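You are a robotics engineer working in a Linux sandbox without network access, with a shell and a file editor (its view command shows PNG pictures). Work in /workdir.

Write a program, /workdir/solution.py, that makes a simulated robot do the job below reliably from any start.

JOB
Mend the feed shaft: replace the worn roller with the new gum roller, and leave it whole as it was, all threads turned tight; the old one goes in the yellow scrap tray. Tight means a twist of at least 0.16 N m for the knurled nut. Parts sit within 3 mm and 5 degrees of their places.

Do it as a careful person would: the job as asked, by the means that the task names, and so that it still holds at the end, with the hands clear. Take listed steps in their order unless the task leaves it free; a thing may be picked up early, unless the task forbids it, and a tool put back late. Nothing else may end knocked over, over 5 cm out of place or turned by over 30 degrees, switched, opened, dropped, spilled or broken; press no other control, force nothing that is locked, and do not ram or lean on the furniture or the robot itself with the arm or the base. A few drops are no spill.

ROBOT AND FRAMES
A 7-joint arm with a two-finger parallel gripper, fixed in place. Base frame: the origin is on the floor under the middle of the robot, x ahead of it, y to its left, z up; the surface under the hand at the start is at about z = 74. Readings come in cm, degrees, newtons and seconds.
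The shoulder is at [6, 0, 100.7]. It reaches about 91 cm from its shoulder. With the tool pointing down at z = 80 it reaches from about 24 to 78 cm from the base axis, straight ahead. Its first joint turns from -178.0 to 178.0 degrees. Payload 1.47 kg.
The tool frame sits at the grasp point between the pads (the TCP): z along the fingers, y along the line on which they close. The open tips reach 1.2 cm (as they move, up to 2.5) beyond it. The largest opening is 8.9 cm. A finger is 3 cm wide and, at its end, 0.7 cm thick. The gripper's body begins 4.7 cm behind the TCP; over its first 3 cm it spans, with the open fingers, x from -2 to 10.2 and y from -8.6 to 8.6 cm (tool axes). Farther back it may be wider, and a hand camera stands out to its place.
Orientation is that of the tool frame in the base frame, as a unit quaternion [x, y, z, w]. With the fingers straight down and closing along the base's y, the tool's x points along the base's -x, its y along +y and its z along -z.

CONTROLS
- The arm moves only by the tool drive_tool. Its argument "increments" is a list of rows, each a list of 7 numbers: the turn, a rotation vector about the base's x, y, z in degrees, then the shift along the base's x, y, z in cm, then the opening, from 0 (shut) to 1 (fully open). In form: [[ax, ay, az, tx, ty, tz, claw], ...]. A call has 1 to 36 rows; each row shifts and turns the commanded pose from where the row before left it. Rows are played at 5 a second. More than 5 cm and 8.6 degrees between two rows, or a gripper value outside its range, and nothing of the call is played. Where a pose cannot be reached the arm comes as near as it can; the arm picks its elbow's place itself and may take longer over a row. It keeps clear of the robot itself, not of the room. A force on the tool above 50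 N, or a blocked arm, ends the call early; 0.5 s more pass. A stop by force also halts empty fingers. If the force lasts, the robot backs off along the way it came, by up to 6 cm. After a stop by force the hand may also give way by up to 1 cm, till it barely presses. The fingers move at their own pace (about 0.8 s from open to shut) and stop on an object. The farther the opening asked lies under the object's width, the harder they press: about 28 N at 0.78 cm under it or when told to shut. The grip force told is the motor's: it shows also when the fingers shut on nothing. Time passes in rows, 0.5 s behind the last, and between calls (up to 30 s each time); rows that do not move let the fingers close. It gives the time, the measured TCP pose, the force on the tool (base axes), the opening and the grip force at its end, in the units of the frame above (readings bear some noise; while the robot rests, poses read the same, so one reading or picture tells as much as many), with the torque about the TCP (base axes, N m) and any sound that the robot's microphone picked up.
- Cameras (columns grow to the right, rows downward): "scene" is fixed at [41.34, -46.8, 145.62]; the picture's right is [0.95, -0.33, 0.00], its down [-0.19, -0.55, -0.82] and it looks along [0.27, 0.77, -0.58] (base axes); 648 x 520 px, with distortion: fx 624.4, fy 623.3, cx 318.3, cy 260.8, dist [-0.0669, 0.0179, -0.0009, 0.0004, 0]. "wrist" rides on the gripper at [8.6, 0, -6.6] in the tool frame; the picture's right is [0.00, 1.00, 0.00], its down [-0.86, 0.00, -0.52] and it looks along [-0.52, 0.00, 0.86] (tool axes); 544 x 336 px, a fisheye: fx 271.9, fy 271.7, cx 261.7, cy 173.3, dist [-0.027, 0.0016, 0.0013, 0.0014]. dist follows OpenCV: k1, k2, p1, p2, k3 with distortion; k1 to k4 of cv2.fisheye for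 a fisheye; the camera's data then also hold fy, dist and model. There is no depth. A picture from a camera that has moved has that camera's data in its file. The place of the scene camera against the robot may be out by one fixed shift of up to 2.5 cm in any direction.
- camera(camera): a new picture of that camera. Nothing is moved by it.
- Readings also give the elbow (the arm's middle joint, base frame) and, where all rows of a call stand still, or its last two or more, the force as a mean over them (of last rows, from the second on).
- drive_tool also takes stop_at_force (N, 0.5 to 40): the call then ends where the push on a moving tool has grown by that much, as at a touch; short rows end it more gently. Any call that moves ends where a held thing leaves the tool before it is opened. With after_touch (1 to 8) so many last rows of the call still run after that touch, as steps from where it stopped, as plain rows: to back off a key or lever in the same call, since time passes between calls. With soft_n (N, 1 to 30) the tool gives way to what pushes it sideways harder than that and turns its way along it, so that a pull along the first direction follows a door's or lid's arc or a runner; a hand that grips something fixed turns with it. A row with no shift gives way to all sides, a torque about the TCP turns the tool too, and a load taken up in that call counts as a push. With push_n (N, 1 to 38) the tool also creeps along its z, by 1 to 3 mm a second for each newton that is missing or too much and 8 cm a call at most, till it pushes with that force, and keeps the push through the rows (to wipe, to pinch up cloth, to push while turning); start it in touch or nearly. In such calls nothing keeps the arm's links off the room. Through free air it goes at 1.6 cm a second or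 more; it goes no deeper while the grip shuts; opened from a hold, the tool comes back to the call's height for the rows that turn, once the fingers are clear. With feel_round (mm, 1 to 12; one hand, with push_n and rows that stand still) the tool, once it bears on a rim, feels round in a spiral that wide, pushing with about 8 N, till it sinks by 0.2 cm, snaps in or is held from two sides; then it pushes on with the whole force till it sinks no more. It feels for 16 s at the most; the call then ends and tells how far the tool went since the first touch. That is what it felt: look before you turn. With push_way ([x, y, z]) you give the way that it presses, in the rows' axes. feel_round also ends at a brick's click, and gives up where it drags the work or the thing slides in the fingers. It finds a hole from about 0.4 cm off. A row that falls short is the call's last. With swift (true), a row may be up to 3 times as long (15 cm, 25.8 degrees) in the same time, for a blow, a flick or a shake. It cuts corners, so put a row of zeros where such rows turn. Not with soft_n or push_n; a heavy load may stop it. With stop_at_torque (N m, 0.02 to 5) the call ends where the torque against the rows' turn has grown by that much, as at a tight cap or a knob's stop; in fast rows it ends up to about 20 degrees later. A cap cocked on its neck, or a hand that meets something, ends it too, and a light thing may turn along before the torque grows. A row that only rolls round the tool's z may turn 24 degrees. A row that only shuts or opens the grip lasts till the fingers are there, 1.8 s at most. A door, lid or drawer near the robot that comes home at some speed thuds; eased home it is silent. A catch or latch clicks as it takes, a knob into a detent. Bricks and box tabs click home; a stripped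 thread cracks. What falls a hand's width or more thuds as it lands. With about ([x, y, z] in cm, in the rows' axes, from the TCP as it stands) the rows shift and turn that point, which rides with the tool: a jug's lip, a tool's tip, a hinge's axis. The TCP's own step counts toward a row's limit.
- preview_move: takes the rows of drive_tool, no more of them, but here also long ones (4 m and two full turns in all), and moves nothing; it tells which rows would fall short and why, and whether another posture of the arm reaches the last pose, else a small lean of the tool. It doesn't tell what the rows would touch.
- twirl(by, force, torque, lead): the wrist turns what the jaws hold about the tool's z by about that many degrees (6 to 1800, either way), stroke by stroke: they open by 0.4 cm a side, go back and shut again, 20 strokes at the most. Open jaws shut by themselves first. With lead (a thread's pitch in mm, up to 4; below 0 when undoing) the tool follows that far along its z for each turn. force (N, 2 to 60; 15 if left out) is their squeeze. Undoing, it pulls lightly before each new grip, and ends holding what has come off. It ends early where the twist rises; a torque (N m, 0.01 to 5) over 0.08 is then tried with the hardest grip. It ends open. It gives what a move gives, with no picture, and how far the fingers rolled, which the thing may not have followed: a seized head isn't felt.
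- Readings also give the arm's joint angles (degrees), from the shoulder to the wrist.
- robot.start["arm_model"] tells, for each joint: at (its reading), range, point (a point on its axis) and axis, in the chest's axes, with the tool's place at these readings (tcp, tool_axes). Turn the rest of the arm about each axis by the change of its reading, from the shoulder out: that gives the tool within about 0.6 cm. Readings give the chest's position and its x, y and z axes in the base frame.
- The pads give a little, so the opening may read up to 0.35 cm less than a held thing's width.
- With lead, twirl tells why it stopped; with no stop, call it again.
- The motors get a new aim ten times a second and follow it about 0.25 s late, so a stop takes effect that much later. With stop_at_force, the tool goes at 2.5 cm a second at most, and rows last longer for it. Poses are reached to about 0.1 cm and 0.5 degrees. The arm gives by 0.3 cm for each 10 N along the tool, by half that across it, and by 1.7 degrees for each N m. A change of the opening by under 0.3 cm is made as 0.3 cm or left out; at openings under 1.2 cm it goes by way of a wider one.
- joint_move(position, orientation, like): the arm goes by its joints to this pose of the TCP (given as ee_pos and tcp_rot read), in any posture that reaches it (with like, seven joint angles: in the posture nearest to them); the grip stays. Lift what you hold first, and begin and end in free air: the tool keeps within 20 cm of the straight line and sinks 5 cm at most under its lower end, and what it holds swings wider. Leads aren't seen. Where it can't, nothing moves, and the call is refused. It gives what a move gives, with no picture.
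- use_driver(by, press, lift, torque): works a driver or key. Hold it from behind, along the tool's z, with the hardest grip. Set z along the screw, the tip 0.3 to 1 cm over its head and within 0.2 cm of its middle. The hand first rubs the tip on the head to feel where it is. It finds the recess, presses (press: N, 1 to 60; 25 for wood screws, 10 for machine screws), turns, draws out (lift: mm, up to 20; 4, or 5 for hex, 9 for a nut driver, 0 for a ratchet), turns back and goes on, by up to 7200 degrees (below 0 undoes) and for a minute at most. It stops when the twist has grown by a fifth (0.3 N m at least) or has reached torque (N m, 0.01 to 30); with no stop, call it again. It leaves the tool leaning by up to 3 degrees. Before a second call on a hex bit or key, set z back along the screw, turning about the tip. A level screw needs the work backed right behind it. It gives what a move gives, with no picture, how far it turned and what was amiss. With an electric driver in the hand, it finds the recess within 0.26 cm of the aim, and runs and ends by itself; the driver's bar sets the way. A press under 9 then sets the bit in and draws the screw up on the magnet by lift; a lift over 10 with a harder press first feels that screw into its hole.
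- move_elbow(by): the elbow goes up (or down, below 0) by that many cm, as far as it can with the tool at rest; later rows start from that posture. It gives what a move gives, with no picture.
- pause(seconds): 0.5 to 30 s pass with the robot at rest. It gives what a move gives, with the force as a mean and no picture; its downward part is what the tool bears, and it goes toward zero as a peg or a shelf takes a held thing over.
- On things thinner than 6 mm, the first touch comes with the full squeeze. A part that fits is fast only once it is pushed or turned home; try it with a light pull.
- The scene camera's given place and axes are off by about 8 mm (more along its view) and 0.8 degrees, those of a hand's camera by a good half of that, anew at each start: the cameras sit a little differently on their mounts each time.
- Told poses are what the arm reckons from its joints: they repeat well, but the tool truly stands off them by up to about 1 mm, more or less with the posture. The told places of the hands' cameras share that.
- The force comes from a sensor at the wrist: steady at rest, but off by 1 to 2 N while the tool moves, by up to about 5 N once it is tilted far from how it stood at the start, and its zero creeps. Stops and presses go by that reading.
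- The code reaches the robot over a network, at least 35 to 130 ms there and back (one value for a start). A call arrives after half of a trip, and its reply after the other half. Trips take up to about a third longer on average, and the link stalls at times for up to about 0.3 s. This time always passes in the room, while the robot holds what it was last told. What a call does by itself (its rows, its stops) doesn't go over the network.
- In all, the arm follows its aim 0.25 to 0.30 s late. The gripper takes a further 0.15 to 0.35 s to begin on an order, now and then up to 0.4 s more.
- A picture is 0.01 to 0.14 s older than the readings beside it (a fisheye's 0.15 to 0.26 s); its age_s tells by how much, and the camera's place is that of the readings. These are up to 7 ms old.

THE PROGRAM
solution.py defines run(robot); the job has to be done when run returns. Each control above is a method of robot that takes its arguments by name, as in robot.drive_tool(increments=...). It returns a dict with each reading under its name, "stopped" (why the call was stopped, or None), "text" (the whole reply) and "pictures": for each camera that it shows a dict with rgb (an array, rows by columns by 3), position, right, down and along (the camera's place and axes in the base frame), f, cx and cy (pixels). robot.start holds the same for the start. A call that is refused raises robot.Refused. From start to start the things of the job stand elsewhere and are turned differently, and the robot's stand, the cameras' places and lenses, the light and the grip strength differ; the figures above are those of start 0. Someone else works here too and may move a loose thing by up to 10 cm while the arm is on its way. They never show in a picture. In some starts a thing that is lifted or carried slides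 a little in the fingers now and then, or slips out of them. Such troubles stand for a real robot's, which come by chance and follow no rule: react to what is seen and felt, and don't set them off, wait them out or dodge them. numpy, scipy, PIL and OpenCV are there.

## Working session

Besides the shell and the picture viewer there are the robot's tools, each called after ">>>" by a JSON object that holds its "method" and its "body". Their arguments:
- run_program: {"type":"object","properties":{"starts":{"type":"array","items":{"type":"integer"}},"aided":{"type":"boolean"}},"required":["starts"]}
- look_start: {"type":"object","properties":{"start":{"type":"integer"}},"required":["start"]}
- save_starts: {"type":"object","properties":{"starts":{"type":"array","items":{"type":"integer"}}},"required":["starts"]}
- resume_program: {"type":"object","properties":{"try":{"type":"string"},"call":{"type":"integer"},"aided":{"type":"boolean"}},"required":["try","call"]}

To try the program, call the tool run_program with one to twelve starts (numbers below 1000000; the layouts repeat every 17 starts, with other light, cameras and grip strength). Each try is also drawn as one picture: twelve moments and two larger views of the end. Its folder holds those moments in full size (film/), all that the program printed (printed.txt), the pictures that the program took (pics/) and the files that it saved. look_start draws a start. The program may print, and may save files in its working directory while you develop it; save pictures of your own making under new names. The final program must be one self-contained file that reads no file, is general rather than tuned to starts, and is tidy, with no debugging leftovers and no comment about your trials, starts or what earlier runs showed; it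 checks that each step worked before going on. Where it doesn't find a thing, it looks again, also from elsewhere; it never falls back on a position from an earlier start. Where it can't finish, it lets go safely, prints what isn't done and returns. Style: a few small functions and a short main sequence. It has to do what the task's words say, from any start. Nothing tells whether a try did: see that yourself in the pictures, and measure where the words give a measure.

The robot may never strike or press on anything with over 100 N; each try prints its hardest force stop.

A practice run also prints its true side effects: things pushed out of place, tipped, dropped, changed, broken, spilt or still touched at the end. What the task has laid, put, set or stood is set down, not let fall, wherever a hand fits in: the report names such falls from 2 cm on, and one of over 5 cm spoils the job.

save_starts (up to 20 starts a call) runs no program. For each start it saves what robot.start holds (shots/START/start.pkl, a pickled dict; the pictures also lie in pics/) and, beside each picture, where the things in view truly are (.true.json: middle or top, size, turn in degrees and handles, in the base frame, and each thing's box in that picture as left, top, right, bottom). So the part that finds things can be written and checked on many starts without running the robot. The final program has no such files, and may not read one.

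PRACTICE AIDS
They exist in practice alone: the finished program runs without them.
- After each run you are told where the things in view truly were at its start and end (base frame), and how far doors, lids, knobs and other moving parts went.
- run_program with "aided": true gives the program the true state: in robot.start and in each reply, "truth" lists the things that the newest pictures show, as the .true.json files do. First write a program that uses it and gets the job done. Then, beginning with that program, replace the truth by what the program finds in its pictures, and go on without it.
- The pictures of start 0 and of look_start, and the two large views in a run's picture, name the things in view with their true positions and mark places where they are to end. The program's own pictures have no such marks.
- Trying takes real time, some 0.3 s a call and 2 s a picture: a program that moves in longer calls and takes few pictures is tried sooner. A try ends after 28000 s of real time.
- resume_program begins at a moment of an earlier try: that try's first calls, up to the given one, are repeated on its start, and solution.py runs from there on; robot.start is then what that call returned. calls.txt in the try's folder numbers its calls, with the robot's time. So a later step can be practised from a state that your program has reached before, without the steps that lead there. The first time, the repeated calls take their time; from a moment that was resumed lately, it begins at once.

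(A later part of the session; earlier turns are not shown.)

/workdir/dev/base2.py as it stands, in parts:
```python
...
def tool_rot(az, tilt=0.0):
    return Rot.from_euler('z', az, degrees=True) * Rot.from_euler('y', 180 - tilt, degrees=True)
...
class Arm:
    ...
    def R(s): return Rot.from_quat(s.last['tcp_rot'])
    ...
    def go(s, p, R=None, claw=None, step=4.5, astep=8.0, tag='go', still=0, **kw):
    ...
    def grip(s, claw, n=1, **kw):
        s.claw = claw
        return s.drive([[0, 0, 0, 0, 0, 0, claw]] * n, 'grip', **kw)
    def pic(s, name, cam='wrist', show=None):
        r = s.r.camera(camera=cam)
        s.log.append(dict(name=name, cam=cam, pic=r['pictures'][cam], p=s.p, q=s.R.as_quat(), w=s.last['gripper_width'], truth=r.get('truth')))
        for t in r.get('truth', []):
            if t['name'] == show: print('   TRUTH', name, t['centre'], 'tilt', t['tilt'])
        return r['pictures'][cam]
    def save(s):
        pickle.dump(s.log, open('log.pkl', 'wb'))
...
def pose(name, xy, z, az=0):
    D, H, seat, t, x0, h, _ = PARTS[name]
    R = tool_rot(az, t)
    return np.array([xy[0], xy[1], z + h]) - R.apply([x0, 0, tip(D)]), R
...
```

```bash
cd /workdir; cat runs/008*/printed.txt | grep -v '^go' | head -70
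```

```text
----- new
reach|379.6 p[55.33, 22.43, 77.12] e[0.01, 0.03, 0.05] [0.1, -0.2, 0.0] F[0.1, 0.3, 0.9] T[-0.04, 0.08, -0.02] w6.16 ff0.0  
grip|381.6 p[55.32, 22.43, 77.12] e[-0.0, 0.02, 0.03] [0.1, -0.2, 0.0] F[0.31, 0.22, 1.07] T[-0.01, 0.11, 0.0] w4.56 ff28.1  
   TRUTH new_hover [66.0, 20.0, 95.3] tilt 0
   TRUTH new_hover [62.0, -3.0, 75.4] tilt 0
tip|388.1 p[65.01, 20.07, 95.38] e[-0.02, -0.02, 0.01] [0.1, -0.0, 0.0] F[0.0, 0.5, 0.4] T[-0.07, 0.08, -0.04] w4.56 ff27.8  
      bottom 92.31
soft|391.0 p[64.94, 20.02, 93.93] e[-0.08, -0.06, 0.86] [-0.1, -0.6, -0.0] F[-2.2, -1.3, 1.0] T[-0.06, 0.23, -0.02] w4.56 ff27.7 stopped in row 10: the force on the tool chan 
      bottom 90.86
soft|396.1 p[64.92, 20.02, 83.8] e[-0.02, 0.0, 0.53] [0.1, -0.1, 0.1] F[0.2, -0.3, 1.7] T[-0.07, 0.12, -0.04] w4.56 ff27.9 stopped in row 22: the force on the tool chan 
      bottom 80.73
grip|397.3 p[64.92, 20.02, 83.8] e[0.0, 0.0, 0.0] [0.0, 0.0, -0.0] F[0.12, 0.27, 1.19] T[-0.06, 0.11, -0.03] w6.16 ff0.0  
   TRUTH new_seated [66.0, 20.0, 82.1] tilt 0
   TRUTH new_seated [62.0, -3.0, 75.4] tilt 0
      bottom 95.0
----- groove
reach|403.9 p[59.47, 6.03, 77.09] e[0.03, 0.03, 0.04] [0.0, -0.2, -0.1] F[0.0, 0.5, 1.1] T[-0.07, 0.09, -0.03] w5.24 ff0.1  
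grip|406.0 p[59.48, 6.02, 77.08] e[0.03, 0.0, 0.01] [-0.0, -0.2, -0.3] F[0.03, 0.51, 1.19] T[-0.07, 0.07, -0.03] w3.68 ff27.9  
   TRUTH groove_hover [66.0, 20.0, 94.8] tilt 0
tip|412.9 p[65.56, 20.07, 95.29] e[0.02, -0.01, -0.06] [0.0, 0.1, -0.1] F[0.2, 0.2, 1.0] T[-0.03, 0.12, -0.02] w3.68 ff28.1  
      bottom 92.24
soft|415.5 p[65.52, 20.01, 93.02] e[-0.03, -0.06, -0.03] [0.0, 0.1, -0.1] F[0.7, 0.1, 0.9] T[-0.06, 0.08, -0.02] w3.68 ff28.3  
      bottom 89.97
soft|419.1 p[65.54, 20.02, 86.58] e[0.02, 0.01, 0.53] [-0.1, 0.0, -0.0] F[-0.3, -0.2, 1.6] T[-0.05, 0.11, -0.02] w3.68 ff27.6 stopped in row 14: the force on the tool chan 
      bottom 83.53
grip|420.5 p[65.54, 20.02, 86.58] e[0.0, 0.0, 0.0] [0.1, -0.0, 0.0] F[0.08, 0.0, 1.12] T[0.0, 0.12, 0.02] w5.24 ff0.0  
   TRUTH groove_seated [66.0, 20.0, 84.4] tilt 0
      bottom 94.96
----- gum
reach|427.0 p[61.98, -2.95, 77.33] e[-0.02, 0.05, 0.02] [-0.1, -0.3, 0.1] F[-0.4, 0.0, 0.6] T[0.0, -0.06, 0.01] w6.16 ff0.0  
grip|429.1 p[61.98, -2.97, 77.36] e[-0.01, 0.0, 0.04] [-0.2, -0.3, -0.0] F[-0.86, -0.15, 2.12] T[0.0, -0.03, 0.01] w4.61 ff28.1  
   TRUTH gum_hover [66.0, 20.0, 82.1] tilt 0
   TRUTH gum_hover [66.1, 20.1, 95.4] tilt 0
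tip|436.1 p[66.12, 20.05, 96.08] e[-0.0, -0.01, 0.47] [-0.1, -0.1, -0.0] F[-0.9, -0.5, 0.3] T[0.02, 0.02, 0.0] w4.61 ff27.9 stopped in row 8: the force on the tool chang 
      bottom 92.77
soft|439.4 p[66.07, 20.02, 94.26] e[-0.05, -0.03, 0.95] [0.0, 0.1, -0.0] F[-1.9, -0.4, 0.2] T[-0.05, -0.04, 0.01] w4.61 ff27.8 stopped in row 12: the force on the tool chan 
      bottom 90.95
soft|440.4 p[66.07, 20.03, 94.25] e[0.0, 0.01, 6.14] [-0.2, 0.1, -0.0] F[-1.4, -0.4, 0.7] T[-0.04, -0.01, 0.01] w4.61 ff27.9 stopped in row 3: the force on the tool chang 
      bottom 90.94
grip|441.8 p[66.06, 20.03, 94.25] e[-0.01, 0.0, 0.0] [0.0, 0.0, 0.0] F[-0.51, -0.1, 0.35] T[-0.01, -0.02, 0.01] w6.16 ff0.1  
   TRUTH gum_seated [66.0, 20.0, 82.1] tilt 0
   TRUTH gum_seated [66.0, 20.0, 86.7] tilt 0
      bottom 94.93
----- bearing
reach|448.4 p[54.0, -2.93, 76.7] e[0.0, -0.03, 0.05] [0.2, -0.2, 0.1] F[-0.2, 0.1, 0.7] T[-0.02, -0.05, 0.0] w4.76 ff0.1  
grip|449.8 p[53.99, -2.93, 76.71] e[-0.01, -0.02, 0.03] [0.2, -0.2, 0.1] F[-0.37, 0.14, 0.68] T[-0.03, -0.06, 0.0] w3.16 ff27.9  
   TRUTH bearing_hover [66.0, 20.0, 78.5] tilt 0
   TRUTH bearing_hover [66.1, 20.0, 94.5] tilt 0
tip|456.8 p[66.09, 20.03, 95.0] e[-0.03, 0.02, 0.05] [0.2, -0.2, 0.1] F[-0.1, -0.2, 0.3] T[0.02, -0.03, 0.01] w3.16 ff27.8  
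      bottom 92.35
soft|459.4 p[65.98, 19.98, 92.68] e[-0.12, -0.04, 0.03] [0.1, -0.1, 0.0] F[-0.6, 0.2, 0.2] T[-0.01, -0.06, 0.01] w3.16 ff27.6  
      bottom 90.03
soft|461.3 p[66.0, 19.96, 90.8] e[0.02, -0.02, 0.55] [0.0, 0.0, 0.0] F[-0.7, -0.2, 1.2] T[0.04, -0.05, 0.0] w3.16 ff28.2 stopped in row 5: the force on the tool chang 
      bottom 88.15
grip|462.7 p[66.0, 19.96, 90.8] e[0.0, 0.0, 0.0] [0.0, 0.0, 0.0] F[-0.41, -0.2, 0.7] T[0.03, -0.07, 0.01] w4.76 ff0.0  
   TRUTH bearing_seated [66.0, 20.0, 78.5] tilt 0
   TRUTH bearing_seated [66.0, 20.0, 88.6] tilt 0
      bottom 95.04
----- timing
reach|470.9 p[54.02, -12.06, 76.54] e[0.02, -0.06, -0.02] [0.1, -0.2, 0.1] F[-0.1, -0.4, 0.5] T[0.05, -0.02, 0.01] w5.75 ff0.2  
grip|473.0 p[54.02, -12.07, 76.56] e[0.01, -0.04, 0.01] [0.1, -0.2, 0.0] F[-0.28, -0.19, 0.6] T[0.02, -0.03, 0.0] w4.2 ff28.0  
   TRUTH timing_hover [66.0, 20.1, 95.0] tilt 0
tip|480.5 p[66.15, 20.05, 94.87] e[0.03, 0.04, 0.01] [0.1, -0.2, 0.0] F[-0.2, -0.1, 0.1] T[0.01, -0.03, 0.0] w4.2 ff27.5  
      bottom 92.31
soft|483.1 p[66.02, 20.0, 92.57] e[-0.12, -0.03, 0.01] [0.1, -0.2, 0.0] F[-1.0, -0.4, 0.1] T[0.06, -0.07, 0.0] w4.2 ff28.1  
      bottom 90.01
soft|484.5 p[65.98, 20.01, 91.73] e[-0.04, 0.01, 0.47] [0.0, 0.0, 0.0] F[-0.5, 0.0, 1.5] T[0.0, -0.1, 0.0] w4.2 ff28.1 stopped in row 3: the force on the tool chang 
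      bottom 89.17
grip|485.7 p[65.97, 20.01, 91.73] e[-0.01, 0.0, 0.0] [0.0, 0.0, 0.0] F[-0.44, -0.18, 0.8] T[0.01, -0.09, 0.0] w5.75 ff0.2  
   TRUTH timing_seated [66.0, 20.0, 90.2] tilt 0
```

```bash
cd /workdir; cat runs/008*/printed.txt | grep -A22 -- '----- nut\|--- nut (0.3' | head -30; grep -n "" runs/008*/calls.txt | sed -n '70,105p' | tr '\n' ';'
```

```text
--- nut (0.3, 0)
go|499.3 p[66.32, 20.02, 95.93] e[0.02, 0.02, -0.02] [0.1, 0.0, 0.0] F[-0.4, -0.5, 0.1] T[0.06, -0.06, 0.0] w3.12 ff27.2  
tip|502.0 p[66.33, 20.0, 95.52] e[0.02, -0.01, 0.87] [0.1, 0.0, 0.0] F[-0.8, -0.3, 1.3] T[0.02, -0.08, 0.01] w3.12 ff27.8 stopped in row 10: the force on the tool chan 
      bottom 92.87
press|503.8 p[66.34, 20.01, 95.52] e[0.01, 0.01, 0.2] [0.0, -0.1, -0.0] F[-0.71, -0.5, 3.88] T[0.03, -0.02, 0.01] w3.12 ff27.2  
      bottom 92.87
   TRUTH nut_on [66.3, 20.0, 93.6] tilt 1
up|504.7 p[66.32, 20.01, 96.04] e[-0.01, 0.01, -0.01] [0.0, 0.0, 0.0] F[-0.4, -0.3, 0.3] T[0.03, -0.07, 0.0] w3.12 ff27.5  
      bottom 93.39
--- nut (0, -0.2)
go|505.7 p[66.04, 19.79, 95.93] e[0.04, -0.01, -0.02] [0.1, 0.0, 0.0] F[0.0, -0.4, 0.2] T[0.05, -0.01, 0.0] w3.12 ff27.7  
tip|509.2 p[65.99, 19.97, 94.87] e[-0.03, 0.17, 0.22] [0.2, 0.0, 0.1] F[1.6, 2.4, 1.0] T[0.07, -0.01, 0.0] w3.12 ff27.7 stopped in row 15: the force on the tool chan 
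      bottom 92.22
press|511.0 p[65.99, 19.97, 94.87] e[0.0, 0.0, 0.2] [0.0, -0.1, -0.0] F[0.2, 3.47, 3.8] T[-0.11, -0.03, -0.03] w3.12 ff27.9  
      bottom 92.22
   TRUTH nut_on [66.0, 20.0, 92.9] tilt 0
up|511.9 p[66.11, 19.63, 96.36] e[0.12, -0.34, 0.31] [0.0, -0.3, -0.3] F[-0.1, -1.4, 3.2] T[0.15, -0.01, 0.02] w3.12 ff27.8  
      bottom 93.71
--- nut (0.12, 0)
go|512.9 p[66.16, 19.79, 95.95] e[0.04, -0.21, -0.0] [-0.5, 0.2, -0.0] F[-0.4, -0.2, -0.2] T[0.03, -0.07, 0.01] w3.12 ff27.5  
tip|515.3 p[66.13, 19.81, 95.56] e[-0.01, -0.09, 0.91] [-0.5, 0.2, -0.0] F[-0.4, -0.4, 0.9] T[0.04, -0.04, 0.0] w3.12 ff27.7 stopped in row 9: the force on the tool chang 
      bottom 92.91
press|517.1 p[66.14, 19.82, 95.55] e[0.01, 0.01, 0.19] [0.2, -0.1, 0.0] F[-0.59, -0.54, 3.73] T[0.05, 0.01, 0.01] w3.12 ff27.4  
70:70 279.6 s drive_tool;71:71 279.7 s camera;72:72 283.6 s drive_tool;73:73 283.7 s camera;74:74 285.7 s drive_tool;75:75 287.5 s drive_tool;76:76 287.6 s camera;77:77 289.6 s drive_tool;78:78 290.8 s drive_tool;79:79 290.9 s camera;80:80 291.9 s drive_tool;81:81 292.0 s camera;82:82 293.4 s drive_tool;83:83 295.6 s drive_tool;84:84 295.6 s camera;85:85 300.3 s drive_tool;86:86 300.4 s camera;87:87 302.2 s drive_tool;88:88 302.3 s camera;89:89 307.4 s drive_tool;90:90 307.6 s camera;91:91 309.7 s drive_tool;92:92 311.5 s drive_tool;93:93 311.6 s camera;94:94 313.5 s drive_tool;95:95 314.7 s drive_tool;96:96 314.8 s camera;97:97 315.8 s drive_tool;98:98 315.9 s camera;99:99 317.3 s drive_tool;100:100 319.5 s drive_tool;101:101 319.6 s camera;102:102 325.0 s drive_tool;103:103 325.1 s camera;104:104 326.7 s drive_tool;105:105 326.8 s camera;
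```

```bash
cd /workdir; cat dev/base2.py > solution.py; cat >> solution.py <<'E'
def loose(truth):
    for t in truth or []:
        if t['name'] == 'gum roller' and not 86 < t['centre'][2] < 87.4: return t
def run(robot):
    a = Arm(robot)
    T = robot.start['truth']
    S = np.array([t for t in T if t['name'] == 'knurled nut'][0]['centre'][:2])
    az = np.degrees(np.arctan2(S[1], S[0])); u = S / np.linalg.norm(S)
    a.go([*(S - 18 * u), 115], tool_rot(az, -15), still=1); a.pic('survey')
    a.go([*(S - 4 * u), 104], tool_rot(az), still=1); a.pic('far')
    a.go([*S, 97], tool_rot(az), still=1); a.pic('near')
    a.go([*S, 93.95], claw=0.54, still=1); a.pic('around')
    a.grip(0, 3); a.pic('grip'); a.grip(0.54)
    a.go([*S, 99], claw=1)
    N = np.array(loose(T)['centre'][:2]); n = 'gum'
    for k in range(3):
        a.go(*pose(n, N, 96 if k == 0 else 84, az), claw=0.72)
        a.go(*pose(n, N, 79, az), still=1); a.pic('look')
        t = loose(a.log[-1]['truth']); print('roller', N, t and (t['centre'], t['tilt']))
        if t is None or t['tilt'] > 10: break
        if np.linalg.norm(N - t['centre'][:2]) > 1: a.go(*pose(n, N, 96, az)); N = np.array(t['centre'][:2]); a.go(*pose(n, N, 96, az))
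        N = np.array(t['centre'][:2])
        a.go(*pose(n, N, 76, az))
        a.go(*pose(n, N, 74, az), stop_at_force=6, still=1, tag='reach'); a.grip(0, 2); a.pic('gripped')
        N2 = S - 16 * u + np.array([u[1], -u[0]]) * (12 if k % 2 else 2)
        for tag, xy, z in (('c1', N, 80), ('c2', N, 96), ('c3', N2, 96), ('c4', N2, 76)):
            a.go(*pose(n, xy, z, az), still=1, tag=tag)
            if tag in ('c2', 'c4') or a.last['gripper_width'] < 4:
                a.pic(tag); t = loose(a.log[-1]['truth'])
                print('    in hand', t and (np.round(a.R.inv().apply(np.array(t['centre']) - a.p), 2), t['tilt'], t['centre']))
            if a.last['gripper_width'] < 4: break
        if a.last['gripper_width'] < 4:
            a.go([*a.cp[:2], 100], claw=1, still=5); a.pic('lost'); a.pic('lost', 'scene'); t = loose(a.log[-1]['truth']); print('LOST', t)
            if not t: break
            N = np.array(t['centre'][:2]); a.go(*pose(n, N, 96, az)); continue
        a.go(*pose(n, N2, 73.5, az), stop_at_force=3, step=0.25, tag='down'); a.grip(0.72); N = N2
    a.save()
E
```

```text
(no output)
```

>>> {"method": "run_program", "body": {"starts": [3,4,5,6,9,12,13,14,15,16], "aided": true}}

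```text
start 3: the program ran to its end; ended at 65 s after 57 calls; force stops 0; side effects: none; picture: runs/009_start3/film.png
truly, at the start (base frame, cm): shaft bearing middle [43.1, -50.2, 78.5], turned -135.0 degrees; brass spacer middle [43.1, -50.2, 79.9], turned -135.0 degrees; gum roller middle [31.1, -42.4, 75.4], turned 149.0 degrees; grooved pulley middle [43.1, -50.2, 84.4], turned -135.0 degrees; gum roller middle [43.1, -50.2, 86.7], turned -135.0 degrees; shaft bearing middle [43.1, -50.2, 88.6], turned -135.0 degrees; timing pulley middle [43.1, -50.2, 90.2], turned -135.0 degrees; knurled nut middle [43.1, -50.2, 92.0], turned -135.0 degrees; worn roller middle [43.1, -50.2, 82.1], turned -135.0 degrees; yellow scrap tray top [62.2, -32.5, 74.4], turned -135.0 degrees
truly, at the end (base frame, cm): shaft bearing middle [43.1, -50.2, 78.5], turned -135.0 degrees; brass spacer middle [43.1, -50.2, 79.9], turned -135.0 degrees; gum roller middle [31.1, -39.5, 75.4], turned 149.0 degrees; grooved pulley middle [43.1, -50.2, 84.4], turned -135.0 degrees; gum roller middle [43.1, -50.2, 86.7], turned -135.0 degrees; shaft bearing middle [43.1, -50.2, 88.6], turned -135.0 degrees; timing pulley middle [43.1, -50.2, 90.2], turned -135.0 degrees; knurled nut middle [43.1, -50.2, 92.0], turned -135.0 degrees; worn roller middle [43.1, -50.2, 82.1], turned -135.0 degrees; yellow scrap tray top [62.2, -32.5, 74.4], turned -135.0 degrees; scrap tray middle [62.2, -32.5, 75.7], turned -135.0 degrees; leaflet middle [49.0, -73.3, 87.3], turned -142.0 degrees
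 
c1|38.5 p[31.21, -39.38, 83.36] e[0.01, 0.02, 0.05] [0.0, 0.1, 0.1] F[0.2, -0.4, -0.9] T[0.05, 0.04, 0.0] w4.56 ff27.5  
c2|40.2 p[31.19, -39.41, 99.31] e[-0.01, -0.01, -0.0] [0.0, 0.0, 0.1] F[0.1, -0.2, -0.7] T[0.02, 0.02, 0.0] w4.56 ff27.8  
    in hand (array([0.  , 0.01, 1.91]), 1, [31.2, -39.4, 97.4])
c3|41.7 p[23.55, -45.95, 99.26] e[-0.02, -0.07, -0.05] [0.0, 0.1, -0.0] F[0.1, -0.1, -0.9] T[0.01, 0.02, 0.0] w4.56 ff27.4  
c4|43.6 p[23.58, -45.79, 79.33] e[0.01, 0.09, 0.02] [0.0, 0.0, 0.1] F[-0.1, -0.1, -0.8] T[0.01, -0.01, 0.0] w4.56 ff27.9  
    in hand (array([-0.02,  0.01,  1.93]), 1, [23.6, -45.8, 77.4])
down|46.5 p[23.61, -45.82, 77.34] e[0.04, 0.06, 0.53] [0.0, 0.0, 0.1] F[-0.1, -0.1, 0.2] T[0.03, 0.01, 0.0] w4.56 ff27.5 stopped in row 11: the force on the tool chan 
grip|47.9 p[23.61, -45.82, 77.34] e[0.0, 0.0, 0.0] [0.0, 0.0, 0.0] F[0.04, -0.24, -0.02] T[0.03, 0.01, 0.0] w6.4 ff0.0  
go|49.2 p[23.54, -45.84, 87.33] e[-0.03, 0.04, 0.02] [0.0, 0.0, 0.1] F[0.3, -0.3, 0.0] T[0.04, 0.03, 0.0] w6.4 ff0.1  
go|50.4 p[23.58, -45.93, 82.3] e[0.01, -0.05, -0.01] [0.0, 0.1, 0.1] F[0.0, -0.2, -0.3] T[0.02, 0.01, 0.0] w6.4 ff0.1  
roller [ 23.57270912 -45.87739536] ([23.6, -45.8, 75.4], 0)
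go|51.4 p[23.64, -45.81, 79.33] e[0.04, -0.01, 0.02] [0.0, 0.1, 0.1] F[0.3, 0.0, -0.2] T[-0.01, 0.05, 0.01] w6.4 ff0.1  
reach|53.0 p[23.6, -45.81, 77.34] e[0.0, -0.01, 0.03] [0.0, 0.1, 0.1] F[0.0, -0.3, -0.2] T[0.04, 0.01, 0.0] w6.4 ff0.1  
grip|55.0 p[23.59, -45.81, 77.34] e[-0.01, -0.01, 0.01] [0.0, 0.1, 0.1] F[-0.07, -0.38, -0.03] T[0.05, 0.0, 0.0] w4.56 ff28.0  
c1|56.4 p[23.57, -45.78, 83.28] e[-0.03, 0.02, -0.03] [0.0, 0.1, 0.1] F[-0.1, -0.2, -0.7] T[0.02, -0.01, 0.0] w4.56 ff27.4  
c2|58.0 p[23.57, -45.79, 99.26] e[-0.03, 0.01, -0.05] [0.0, 0.1, 0.1] F[0.1, -0.2, -0.7] T[0.02, 0.02, -0.01] w4.6 ff27.9  
    in hand (array([-0.03,  0.02,  2.36]), 2, [23.6, -45.8, 96.9])
c3|59.6 p[31.15, -39.38, 99.29] e[-0.01, -0.02, -0.02] [0.0, 0.1, 0.1] F[0.2, 0.0, -0.8] T[0.0, 0.04, 0.0] w4.6 ff27.9  
c4|61.4 p[31.12, -39.36, 79.27] e[-0.04, 0.0, -0.04] [0.0, 0.1, 0.1] F[0.1, -0.2, -0.8] T[0.03, 0.01, 0.01] w4.6 ff28.0  
    in hand (array([-0.02, -0.04,  2.37]), 2, [31.1, -39.4, 76.9])
down|63.8 p[31.15, -39.41, 77.76] e[-0.01, -0.05, 0.95] [0.0, 0.1, 0.1] F[0.1, -0.5, 0.2] T[0.06, 0.03, 0.0] w4.6 ff27.9 stopped in row 8: the force on the tool chang 
grip|65.2 p[31.15, -39.4, 77.75] e[0.0, 0.01, -0.01] [0.0, 0.0, 0.0] F[0.14, -0.38, -0.06] T[0.05, 0.02, 0.0] w6.4 ff0.0

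start 4: the program ran to its end; ended at 69 s after 57 calls; force stops 0; side effects: none; picture: runs/009_start4/film.png
truly, at the start (base frame, cm): shaft bearing middle [66.0, -20.0, 78.5], turned -90.0 degrees; brass spacer middle [66.0, -20.0, 79.9], turned -90.0 degrees; gum roller middle [57.8, -35.4, 75.4], turned 129.0 degrees; grooved pulley middle [66.0, -20.0, 84.4], turned -90.0 degrees; gum roller middle [66.0, -20.0, 86.7], turned -90.0 degrees; shaft bearing middle [66.0, -20.0, 88.6], turned -90.0 degrees; timing pulley middle [66.0, -20.0, 90.2], turned -90.0 degrees; knurled nut middle [66.0, -20.0, 92.0], turned -90.0 degrees; worn roller middle [66.0, -20.0, 82.1], turned -90.0 degrees; yellow scrap tray top [67.0, 6.0, 74.4], turned -90.0 degrees
truly, at the end (base frame, cm): shaft bearing middle [66.0, -20.0, 78.5], turned -90.0 degrees; brass spacer middle [66.0, -20.0, 79.9], turned -90.0 degrees; gum roller middle [50.2, -17.3, 75.4], turned 129.0 degrees; grooved pulley middle [66.0, -20.0, 84.4], turned -90.0 degrees; gum roller middle [66.0, -20.0, 86.7], turned -90.0 degrees; shaft bearing middle [66.0, -20.0, 88.6], turned -90.0 degrees; timing pulley middle [66.0, -20.0, 90.2], turned -90.0 degrees; knurled nut middle [66.0, -20.0, 92.0], turned -90.0 degrees; worn roller middle [66.0, -20.0, 82.1], turned -90.0 degrees; yellow scrap tray top [67.0, 6.0, 74.4], turned -90.0 degrees; scrap tray middle [67.0, 6.0, 75.7], turned -90.0 degrees; leaflet middle [90.8, -15.4, 87.3], turned -109.0 degrees
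.13, -17.29, 83.24] e[0.03, 0.01, -0.07] [-0.2, 0.1, -0.3] F[-0.1, -0.1, -0.2] T[0.02, 0.0, 0.0] w4.52 ff27.6  
c2|43.4 p[50.18, -17.26, 99.35] e[0.08, 0.04, 0.04] [-0.2, 0.1, -0.3] F[0.2, 0.1, -0.1] T[-0.02, 0.03, 0.0] w4.52 ff27.2  
    in hand (array([-0.03, -0.02,  1.95]), 0, [50.2, -17.3, 97.4])
c3|45.0 p[47.21, -26.88, 99.3] e[0.0, -0.04, -0.01] [-0.2, 0.1, -0.3] F[-0.1, -0.3, -0.3] T[0.05, 0.0, -0.01] w4.52 ff27.4  
c4|46.9 p[47.15, -26.89, 79.32] e[-0.06, -0.05, 0.01] [-0.2, 0.1, -0.3] F[0.2, -0.2, -0.4] T[0.04, 0.04, 0.0] w4.52 ff27.6  
    in hand (array([-0.05,  0.01,  1.92]), 0, [47.2, -26.9, 77.4])
down|49.7 p[47.19, -26.86, 77.32] e[-0.02, -0.02, 0.51] [-0.2, 0.1, -0.3] F[-0.2, 0.5, 0.9] T[-0.02, 0.01, 0.0] w4.52 ff27.3 stopped in row 11: the force on the tool chan 
grip|51.2 p[47.19, -26.86, 77.32] e[0.0, 0.0, 0.0] [0.0, 0.0, 0.0] F[0.02, 0.16, 0.35] T[-0.03, 0.03, 0.0] w6.44 ff0.0  
go|52.5 p[47.14, -26.82, 87.34] e[-0.07, 0.02, 0.03] [0.2, -0.0, 0.2] F[0.0, -0.3, 0.0] T[0.06, 0.0, 0.01] w6.44 ff0.0  
go|53.8 p[47.28, -26.92, 82.25] e[0.07, -0.08, -0.06] [0.1, 0.1, 0.2] F[-0.3, -0.1, 0.1] T[0.0, -0.04, -0.01] w6.44 ff0.1  
roller [ 47.20752079 -26.84417453] ([47.2, -26.9, 75.4], 0)
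go|54.8 p[47.2, -26.91, 79.26] e[0.0, -0.01, -0.05] [0.3, 0.2, 0.2] F[0.0, -0.3, 0.3] T[0.05, 0.03, 0.0] w6.44 ff0.1  
reach|56.5 p[47.19, -26.91, 77.37] e[-0.01, -0.01, 0.06] [0.1, 0.1, 0.2] F[0.1, -0.1, 0.3] T[0.03, 0.01, 0.01] w6.44 ff0.0  
grip|58.5 p[47.19, -26.9, 77.38] e[-0.01, 0.01, 0.04] [0.2, 0.1, 0.2] F[-0.12, 0.04, 0.32] T[0.02, -0.02, 0.0] w4.52 ff27.8  
c1|59.9 p[47.17, -26.87, 83.32] e[-0.03, 0.03, 0.01] [0.2, 0.1, 0.2] F[-0.2, 0.0, -0.4] T[0.0, -0.02, 0.01] w4.52 ff28.1  
c2|61.6 p[47.15, -26.88, 99.3] e[-0.05, 0.02, -0.01] [0.2, 0.1, 0.2] F[0.4, 0.3, -0.4] T[-0.05, 0.06, -0.01] w4.52 ff28.0  
    in hand (array([-0.06, -0.01,  2.  ]), 0, [47.2, -26.9, 97.3])
c3|63.2 p[50.12, -17.2, 99.28] e[0.01, 0.07, -0.03] [0.2, 0.1, 0.2] F[-0.3, -0.2, -0.3] T[0.02, -0.04, 0.0] w4.52 ff27.9  
c4|65.2 p[50.14, -17.29, 79.28] e[0.03, -0.02, -0.03] [0.2, 0.1, 0.2] F[0.2, 0.0, -0.3] T[0.0, 0.04, 0.01] w4.52 ff27.5  
    in hand (array([-0.07,  0.  ,  1.98]), 0, [50.2, -17.3, 77.3])
down|68.0 p[50.21, -17.34, 77.39] e[0.1, -0.07, 0.58] [0.2, 0.1, 0.2] F[0.4, 0.0, 0.5] T[0.01, 0.04, 0.0] w4.52 ff27.3 stopped in row 10: the force on the tool chan 
grip|69.2 p[50.21, -17.34, 77.39] e[0.0, 0.0, 0.0] [0.0, 0.0, 0.0] F[0.08, 0.02, 0.46] T[-0.02, 0.01, 0.0] w6.44 ff0.0

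start 5: the program ran to its end; ended at 58 s after 57 calls; force stops 0; side effects: none; picture: runs/009_start5/film.png
truly, at the start (base frame, cm): shaft bearing middle [66.0, -20.0, 78.5], turned -90.0 degrees; brass spacer middle [66.0, -20.0, 79.9], turned -90.0 degrees; gum roller middle [53.2, -37.9, 75.4], turned 67.0 degrees; grooved pulley middle [66.0, -20.0, 84.4], turned -90.0 degrees; gum roller middle [66.0, -20.0, 86.7], turned -90.0 degrees; shaft bearing middle [66.0, -20.0, 88.6], turned -90.0 degrees; timing pulley middle [66.0, -20.0, 90.2], turned -90.0 degrees; knurled nut middle [66.0, -20.0, 92.0], turned -90.0 degrees; worn roller middle [66.0, -20.0, 82.1], turned -90.0 degrees; yellow scrap tray top [67.0, 6.0, 74.4], turned -90.0 degrees
truly, at the end (base frame, cm): shaft bearing middle [66.0, -20.0, 78.5], turned -90.0 degrees; brass spacer middle [66.0, -20.0, 79.9], turned -90.0 degrees; gum roller middle [50.2, -17.3, 75.4], turned 47.0 degrees; grooved pulley middle [66.0, -20.0, 84.4], turned -90.0 degrees; gum roller middle [66.0, -20.0, 86.7], turned -90.0 degrees; shaft bearing middle [66.0, -20.0, 88.6], turned -90.0 degrees; timing pulley middle [66.0, -20.0, 90.2], turned -90.0 degrees; knurled nut middle [66.0, -20.0, 92.0], turned -90.0 degrees; worn roller middle [66.0, -20.0, 82.1], turned -90.0 degrees; yellow scrap tray top [67.0, 6.0, 74.4], turned -90.0 degrees; scrap tray middle [67.0, 6.0, 75.7], turned -90.0 degrees; leaflet middle [93.8, -27.8, 87.3], turned -71.0 degrees
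 [-0.4, -0.1, 1.2] F[-0.2, 0.2, 0.0] T[-0.02, -0.02, 0.0] w4.55 ff27.8  {'out of reach, approached as far as the arm can': 'row 1 (row 1: joint 1 at its end (1 is at the shoulder); short by 2.0 cm and 0.0 degrees)'}
    in hand (array([ 0.02, -0.08,  1.05]), 0, [49.8, -42.9, 83.2])
c3|36.5 p[47.31, -26.63, 91.77] e[0.1, 0.21, -7.54] [-0.4, -0.1, 1.2] F[0.1, 0.2, -0.9] T[-0.04, 0.01, -0.01] w4.55 ff26.9  
c4|38.1 p[47.42, -26.86, 76.37] e[0.21, -0.02, -2.94] [-0.1, -0.2, 1.2] F[-2.3, 5.2, 18.5] T[0.24, 0.23, 0.0] w4.55 ff27.7  
    in hand (array([ 0.11, -0.07,  0.97]), 0, [47.3, -26.9, 75.4])
down|39.2 p[47.35, -26.87, 76.39] e[0.14, -0.03, -0.42] [-0.0, -0.1, 1.1] F[0.0, 0.6, 1.7] T[-0.01, 0.02, 0.0] w4.55 ff28.0 stopped in row 2: the force on the tool chang 
grip|40.5 p[47.26, -26.82, 76.38] e[-0.09, 0.05, -0.01] [0.0, 0.0, 0.0] F[0.2, 0.3, 0.35] T[-0.06, 0.01, 0.01] w6.37 ff0.0  
go|41.8 p[47.21, -26.9, 87.29] e[0.0, -0.06, -0.02] [-0.2, -0.1, 0.2] F[0.6, 0.2, -0.1] T[-0.02, 0.09, 0.0] w6.37 ff0.1  
go|43.0 p[47.19, -26.79, 82.27] e[-0.02, 0.05, -0.04] [-0.2, -0.1, 0.1] F[0.0, 0.8, 0.2] T[-0.11, 0.01, -0.01] w6.37 ff0.1  
roller [ 47.20752079 -26.84417453] ([47.2, -26.8, 75.4], 0)
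go|43.9 p[47.13, -26.81, 79.33] e[-0.07, -0.01, 0.02] [-0.2, 0.0, 0.1] F[0.2, 0.1, 0.2] T[-0.01, 0.06, 0.0] w6.37 ff0.0  
reach|45.5 p[47.19, -26.76, 77.27] e[-0.01, 0.04, -0.04] [-0.2, -0.1, 0.2] F[0.2, 0.4, -0.2] T[-0.05, 0.04, 0.01] w6.37 ff0.0  
grip|47.6 p[47.18, -26.77, 77.29] e[-0.02, 0.01, -0.0] [-0.2, -0.1, 0.1] F[0.17, 0.36, -0.07] T[-0.06, 0.05, 0.0] w4.59 ff28.2  
c1|48.9 p[47.22, -26.8, 83.36] e[0.02, 0.0, 0.05] [-0.2, 0.0, 0.1] F[0.0, 0.2, -0.5] T[-0.04, 0.0, 0.0] w4.59 ff27.3  
c2|50.5 p[47.2, -26.82, 99.35] e[-0.0, -0.02, 0.04] [-0.2, -0.1, 0.1] F[0.1, 0.6, -0.8] T[-0.08, 0.04, 0.0] w4.59 ff27.3  
    in hand (array([-0.02, -0.07,  1.95]), 1, [47.2, -26.9, 97.4])
c3|52.0 p[50.19, -17.22, 99.25] e[0.08, 0.05, -0.06] [-0.2, 0.0, 0.2] F[0.2, 0.4, -0.6] T[-0.05, 0.04, 0.0] w4.59 ff27.7  
c4|53.8 p[50.08, -17.31, 79.27] e[-0.03, -0.04, -0.04] [-0.2, -0.1, 0.1] F[0.0, 0.4, -0.7] T[-0.05, 0.01, 0.01] w4.59 ff27.8  
    in hand (array([-0.04, -0.07,  1.87]), 0, [50.1, -17.4, 77.4])
down|56.5 p[50.15, -17.29, 77.31] e[0.04, -0.02, 0.5] [-0.2, -0.1, 0.1] F[0.2, 0.7, 0.5] T[-0.07, 0.04, 0.01] w4.59 ff27.2 stopped in row 10: the force on the tool chan 
grip|57.7 p[50.15, -17.28, 77.3] e[0.0, 0.01, -0.01] [0.0, 0.0, 0.0] F[0.11, 0.42, 0.1] T[-0.05, 0.02, 0.01] w6.4 ff0.1

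start 6: the program ran to its end; ended at 42 s after 51 calls; force stops 0; side effects: none; picture: runs/009_start6/film.png
truly, at the start (base frame, cm): shaft bearing middle [50.2, -43.1, 78.5], turned -135.0 degrees; brass spacer middle [50.2, -43.1, 79.9], turned -135.0 degrees; gum roller middle [37.2, -47.7, 75.4], turned 174.0 degrees; grooved pulley middle [50.2, -43.1, 84.4], turned -135.0 degrees; gum roller middle [50.2, -43.1, 86.7], turned -135.0 degrees; shaft bearing middle [50.2, -43.1, 88.6], turned -135.0 degrees; timing pulley middle [50.2, -43.1, 90.2], turned -135.0 degrees; knurled nut middle [50.2, -43.1, 92.0], turned -135.0 degrees; worn roller middle [50.2, -43.1, 82.1], turned -135.0 degrees; yellow scrap tray top [69.3, -25.4, 74.4], turned -135.0 degrees
truly, at the end (base frame, cm): shaft bearing middle [50.2, -43.1, 78.5], turned -135.0 degrees; brass spacer middle [50.2, -43.1, 79.9], turned -135.0 degrees; gum roller middle [37.2, -47.7, 75.4], turned 174.0 degrees; grooved pulley middle [50.2, -43.1, 84.4], turned -135.0 degrees; gum roller middle [50.2, -43.1, 86.7], turned -135.0 degrees; shaft bearing middle [50.2, -43.1, 88.6], turned -135.0 degrees; timing pulley middle [50.2, -43.1, 90.2], turned -135.0 degrees; knurled nut middle [50.2, -43.1, 92.0], turned -135.0 degrees; worn roller middle [50.2, -43.1, 82.1], turned -135.0 degrees; yellow scrap tray top [69.3, -25.4, 74.4], turned -135.0 degrees; leaflet middle [69.3, -60.9, 87.3], turned -154.0 degrees; scrap tray middle [69.3, -25.4, 75.7], turned -135.0 degrees
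6.8]}
go|31.9 p[39.93, -45.84, 90.9] e[2.73, 1.86, -8.41] [-1.8, -0.3, 3.3] F[-0.2, 0.3, 0.3] T[-0.04, 0.0, 0.0] w8.88 ff0.1  {'out of reach, approached as far as the arm can': 'row 1 (row 1: joint 1 at its end (1 is at the shoulder); short by 2.0 cm and 0.0 degrees)'}
go|33.3 p[39.75, -45.99, 89.0] e[2.55, 1.71, 1.69] [-1.9, -0.4, 3.8] F[-0.2, 0.0, 0.3] T[0.0, -0.03, 0.01] w6.4 ff0.0  {'out of reach, approached as far as the arm can': 'row 1 (row 1: joint 1 at its end (1 is at the shoulder); short by 2.1 cm and 0.0 degrees)'}
go|34.1 p[39.61, -46.13, 87.95] e[2.41, 1.57, 5.64] [-2.0, -0.6, 3.8] F[-0.3, 0.0, 0.2] T[0.0, -0.05, 0.01] w6.4 ff0.1  {'out of reach, approached as far as the arm can': 'row 1 (row 1: joint 1 at its end (1 is at the shoulder); short by 1.9 cm and 0.0 degrees)'}
roller [ 37.2 -47.7] ([37.2, -47.7, 75.4], 0)
go|35.1 p[39.45, -46.21, 86.85] e[2.25, 1.49, 7.54] [-2.0, -0.6, 3.8] F[0.2, -0.2, -0.1] T[0.02, 0.03, 0.01] w6.4 ff0.0  {'out of reach, approached as far as the arm can': 'row 1 (row 1: joint 1 at its end (1 is at the shoulder); short by 1.9 cm and 0.0 degrees)'}
reach|36.1 p[39.42, -46.17, 85.78] e[2.22, 1.53, 8.47] [-2.1, -0.6, 4.3] F[0.2, 0.2, 0.1] T[-0.04, 0.02, 0.0] w6.4 ff0.0  {'out of reach, approached as far as the arm can': 'row 1 (row 1: joint 1 at its end (1 is at the shoulder); short by 1.9 cm and 0.0 degrees)'}
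grip|38.2 p[39.42, -46.17, 85.79] e[1.11, 0.77, 4.24] [-2.1, -0.6, 4.3] F[0.1, 0.13, 0.06] T[-0.02, 0.01, 0.0] w0.0 ff18.9  
c1|39.1 p[39.28, -46.25, 85.81] e[2.08, 1.45, 2.5] [-2.1, -0.6, 4.3] F[-0.2, -0.2, 0.0] T[0.03, -0.03, 0.0] w0.0 ff18.5  {'out of reach, approached as far as the arm can': 'row 1 (row 1: joint 1 at its end (1 is at the shoulder); short by 1.9 cm and 0.0 degrees)'}
    in hand (array([ 1.13, -2.18, 10.43]), 0, [37.2, -47.7, 75.4])
go|40.8 p[39.39, -46.2, 91.62] e[1.15, 0.77, -8.38] [-2.4, -0.8, 4.8] F[0.1, 0.2, 0.3] T[-0.05, 0.02, 0.0] w8.83 ff0.1  {'out of reach, approached as far as the arm can': 'row 2 (row 2: joint 1 at its end (1 is at the shoulder); short by 1.9 cm and 0.0 degrees)'}
LOST {'name': 'gum roller', 'centre': [37.2, -47.7, 75.4], 'size': [4.6, 4.6, 2.8], 'yaw': 174.0, 'tilt': 0, 'foot_top_z': [74.0, 76.8]}
go|41.9 p[39.34, -46.23, 91.98] e[2.14, 1.47, -7.33] [-2.4, -0.8, 4.8] F[-0.6, -0.3, 0.2] T[0.03, -0.09, 0.01] w8.83 ff0.2  {'out of reach, approached as far as the arm can': 'row 1 (row 1: joint 1 at its end (1 is at the shoulder); short by 3.6 cm and 0.0 degrees)'}

start 9: the program ran to its end; ended at 69 s after 59 calls; force stops 0; side effects: none; picture: runs/009_start9/film.png
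truly, at the start (base frame, cm): shaft bearing middle [43.2, -43.1, 78.5], turned -135.0 degrees; brass spacer middle [43.2, -43.1, 79.9], turned -135.0 degrees; gum roller middle [30.8, -38.5, 75.4], turned -90.0 degrees; grooved pulley middle [43.2, -43.1, 84.4], turned -135.0 degrees; gum roller middle [43.2, -43.1, 86.7], turned -135.0 degrees; shaft bearing middle [43.2, -43.1, 88.6], turned -135.0 degrees; timing pulley middle [43.2, -43.1, 90.2], turned -135.0 degrees; knurled nut middle [43.2, -43.1, 92.0], turned -135.0 degrees; worn roller middle [43.2, -43.1, 82.1], turned -135.0 degrees; yellow scrap tray top [62.2, -25.4, 74.4], turned -135.0 degrees
truly, at the end (base frame, cm): shaft bearing middle [43.2, -43.1, 78.5], turned -135.0 degrees; brass spacer middle [43.2, -43.1, 79.9], turned -135.0 degrees; gum roller middle [30.5, -33.2, 75.4], turned -88.0 degrees; grooved pulley middle [43.2, -43.1, 84.4], turned -135.0 degrees; gum roller middle [43.2, -43.1, 86.7], turned -135.0 degrees; shaft bearing middle [43.2, -43.1, 88.6], turned -135.0 degrees; timing pulley middle [43.2, -43.1, 90.2], turned -135.0 degrees; knurled nut middle [43.2, -43.1, 92.0], turned -135.0 degrees; worn roller middle [43.2, -43.1, 82.1], turned -135.0 degrees; yellow scrap tray top [62.2, -25.4, 74.4], turned -135.0 degrees; scrap tray middle [62.2, -25.4, 75.7], turned -135.0 degrees; leaflet middle [55.2, -67.5, 87.3], turned -148.0 degrees
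c1|42.7 p[29.8, -32.47, 83.27] e[0.0, 0.03, -0.04] [0.0, 0.0, 0.0] F[0.0, 0.0, -0.5] T[-0.01, 0.0, 0.0] w4.6 ff27.9  
c2|44.3 p[29.82, -32.43, 99.34] e[0.02, 0.07, 0.03] [0.0, 0.0, -0.1] F[-0.1, 0.1, -0.5] T[-0.03, -0.01, 0.0] w4.6 ff27.4  
    in hand (array([-0.04,  0.08,  1.94]), 0, [29.9, -32.4, 97.4])
c3|45.8 p[23.34, -40.37, 99.38] e[-0.06, -0.08, 0.07] [0.0, 0.0, -0.1] F[0.0, 0.1, -0.4] T[-0.02, 0.0, 0.0] w4.6 ff28.1  
c4|47.8 p[23.42, -40.26, 79.31] e[0.02, 0.03, -0.0] [0.0, 0.0, -0.1] F[-0.1, 0.2, -0.6] T[-0.03, -0.02, 0.0] w4.6 ff27.3  
    in hand (array([-0.01,  0.1 ,  1.91]), 0, [23.5, -40.2, 77.4])
down|50.5 p[23.45, -40.29, 77.34] e[0.05, 0.0, 0.53] [0.0, 0.0, -0.1] F[-0.1, 0.4, 0.3] T[-0.03, 0.0, 0.01] w4.6 ff27.9 stopped in row 10: the force on the tool chan 
grip|51.9 p[23.45, -40.29, 77.34] e[0.0, 0.0, 0.0] [0.0, 0.0, 0.0] F[-0.03, 0.25, 0.01] T[-0.04, 0.0, 0.01] w6.36 ff0.0  
go|53.2 p[23.37, -40.25, 87.29] e[-0.03, 0.04, -0.02] [-0.0, -0.1, -0.1] F[0.0, 0.0, -0.2] T[-0.01, -0.01, 0.0] w6.36 ff0.1  
go|54.5 p[23.34, -40.3, 82.3] e[-0.06, -0.01, -0.01] [0.0, 0.0, -0.1] F[0.1, 0.1, 0.0] T[-0.02, 0.01, 0.0] w6.36 ff0.0  
roller [ 23.39774599 -40.29451681] ([23.6, -40.3, 75.4], 0)
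go|55.4 p[23.61, -40.28, 79.39] e[0.01, 0.02, 0.08] [0.0, 0.0, -0.1] F[0.0, 0.2, 0.1] T[-0.04, -0.01, 0.01] w6.36 ff0.1  
reach|57.0 p[23.59, -40.32, 77.26] e[-0.01, -0.02, -0.05] [0.0, 0.0, -0.1] F[-0.1, 0.2, 0.0] T[-0.04, -0.02, 0.01] w6.36 ff0.0  
grip|58.9 p[23.59, -40.33, 77.29] e[-0.0, -0.02, 0.0] [0.0, 0.0, -0.1] F[-0.09, 0.17, 0.03] T[-0.03, 0.0, 0.0] w4.6 ff27.4  
c1|60.2 p[23.61, -40.28, 83.33] e[0.01, 0.02, 0.02] [0.0, 0.0, -0.1] F[-0.1, 0.0, -0.6] T[-0.01, -0.02, 0.01] w4.6 ff27.4  
c2|61.9 p[23.62, -40.2, 99.32] e[0.02, 0.1, 0.01] [0.0, 0.0, -0.1] F[-0.1, 0.1, -0.6] T[-0.02, -0.01, 0.0] w4.6 ff27.3  
    in hand (array([0.08, 0.06, 1.92]), 0, [23.6, -40.1, 97.4])
c3|63.4 p[30.43, -33.21, 99.31] e[-0.03, 0.01, -0.0] [0.0, 0.0, -0.1] F[-0.2, 0.1, -0.5] T[-0.02, -0.03, 0.0] w4.6 ff27.4  
c4|65.2 p[30.46, -33.24, 79.31] e[-0.0, -0.02, -0.0] [0.0, 0.0, -0.1] F[-0.1, 0.0, -0.3] T[0.01, 0.0, 0.0] w4.6 ff26.9  
    in hand (array([0.14, 0.06, 1.91]), 0, [30.4, -33.1, 77.4])
down|68.0 p[30.49, -33.26, 77.31] e[0.03, -0.04, 0.5] [0.0, 0.0, -0.1] F[0.0, 0.3, 0.6] T[-0.02, 0.0, 0.0] w4.6 ff27.6 stopped in row 10: the force on the tool chan 
grip|69.4 p[30.49, -33.27, 77.31] e[0.0, -0.01, 0.0] [0.0, 0.0, 0.0] F[0.04, 0.13, 0.15] T[-0.01, -0.01, 0.0] w6.36 ff0.0

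start 12: the program ran to its end; ended at 63 s after 57 calls; force stops 0; side effects: none; picture: runs/009_start12/film.png
truly, at the start (base frame, cm): shaft bearing middle [60.8, 39.6, 78.5], turned -45.0 degrees; brass spacer middle [60.8, 39.6, 79.9], turned -45.0 degrees; gum roller middle [52.4, 26.0, 75.4], turned 166.0 degrees; grooved pulley middle [60.8, 39.6, 84.4], turned -45.0 degrees; gum roller middle [60.8, 39.6, 86.7], turned -45.0 degrees; shaft bearing middle [60.8, 39.6, 88.6], turned -45.0 degrees; timing pulley middle [60.8, 39.6, 90.2], turned -45.0 degrees; knurled nut middle [60.8, 39.6, 92.0], turned -45.0 degrees; worn roller middle [60.8, 39.6, 82.1], turned -45.0 degrees; yellow scrap tray top [43.1, 58.7, 74.4], turned -45.0 degrees
truly, at the end (base frame, cm): shaft bearing middle [60.8, 39.6, 78.5], turned -45.0 degrees; brass spacer middle [60.8, 39.6, 79.9], turned -45.0 degrees; gum roller middle [48.4, 29.2, 75.4], turned 166.0 degrees; grooved pulley middle [60.8, 39.6, 84.4], turned -45.0 degrees; gum roller middle [60.8, 39.6, 86.7], turned -45.0 degrees; shaft bearing middle [60.8, 39.6, 88.6], turned -45.0 degrees; timing pulley middle [60.8, 39.6, 90.2], turned -45.0 degrees; knurled nut middle [60.8, 39.6, 92.0], turned -45.0 degrees; worn roller middle [60.8, 39.6, 82.1], turned -45.0 degrees; yellow scrap tray top [43.1, 58.7, 74.4], turned -45.0 degrees; scrap tray middle [43.1, 58.7, 75.7], turned -45.0 degrees; leaflet middle [81.7, 48.8, 87.3], turned -57.0 degrees
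.01, 0.0] w4.6 ff28.1  
c1|36.9 p[48.52, 29.31, 83.28] e[0.02, 0.01, -0.03] [-0.0, 0.1, 0.3] F[0.0, -0.1, -0.9] T[0.03, 0.01, 0.0] w4.6 ff28.3  
c2|38.5 p[48.48, 29.3, 99.32] e[-0.02, -0.0, 0.01] [-0.0, 0.1, 0.3] F[0.1, 0.0, -0.7] T[0.0, 0.01, 0.0] w4.6 ff28.0  
    in hand (array([-0.02, -0.01,  1.92]), 1, [48.5, 29.3, 97.4])
c3|40.0 p[53.99, 20.79, 99.39] e[0.05, -0.02, 0.08] [-0.0, 0.1, 0.2] F[0.2, -0.1, -0.6] T[0.0, 0.04, 0.0] w4.6 ff27.5  
c4|41.8 p[53.93, 20.81, 79.29] e[-0.01, -0.0, -0.02] [-0.0, 0.0, 0.2] F[0.1, 0.0, -0.8] T[0.0, 0.02, 0.0] w4.6 ff28.0  
    in hand (array([0.03, 0.01, 1.89]), 1, [53.9, 20.8, 77.4])
down|44.5 p[54.05, 20.8, 77.28] e[0.11, -0.01, 0.47] [-0.0, 0.1, 0.2] F[0.0, -0.1, 0.6] T[-0.05, 0.03, 0.0] w4.6 ff27.6 stopped in row 10: the force on the tool chan 
grip|45.9 p[53.96, 20.84, 77.31] e[-0.09, 0.04, 0.03] [0.0, 0.0, 0.0] F[0.13, -0.03, 0.04] T[0.01, 0.02, 0.0] w6.36 ff0.0  
go|47.2 p[53.92, 20.82, 87.34] e[-0.02, 0.01, 0.03] [-0.0, 0.0, 0.2] F[-0.1, -0.4, 0.0] T[0.05, 0.01, -0.01] w6.36 ff0.1  
go|48.4 p[53.93, 20.82, 82.29] e[-0.01, 0.01, -0.02] [-0.0, 0.1, 0.2] F[0.4, -0.1, -0.1] T[0.0, 0.06, 0.0] w6.36 ff0.0  
roller [53.94212709 20.81251536] ([54.1, 20.8, 75.4], 0)
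go|49.3 p[54.11, 20.86, 79.31] e[0.01, 0.06, -0.0] [-0.0, 0.1, 0.2] F[0.1, -0.2, 0.4] T[0.03, 0.0, 0.0] w6.36 ff0.0  
reach|50.9 p[54.13, 20.74, 77.27] e[0.03, -0.06, -0.04] [-0.0, 0.1, 0.2] F[0.2, 0.0, -0.2] T[-0.01, 0.03, 0.0] w6.36 ff0.0  
grip|53.0 p[54.08, 20.75, 77.31] e[-0.04, -0.02, 0.02] [-0.1, -0.0, 0.3] F[0.37, 0.06, -0.2] T[-0.03, 0.02, 0.01] w4.6 ff27.2  
c1|54.3 p[54.05, 20.82, 83.32] e[-0.05, 0.02, 0.01] [-0.0, 0.1, 0.3] F[0.3, -0.1, -0.7] T[0.01, 0.05, 0.0] w4.6 ff28.0  
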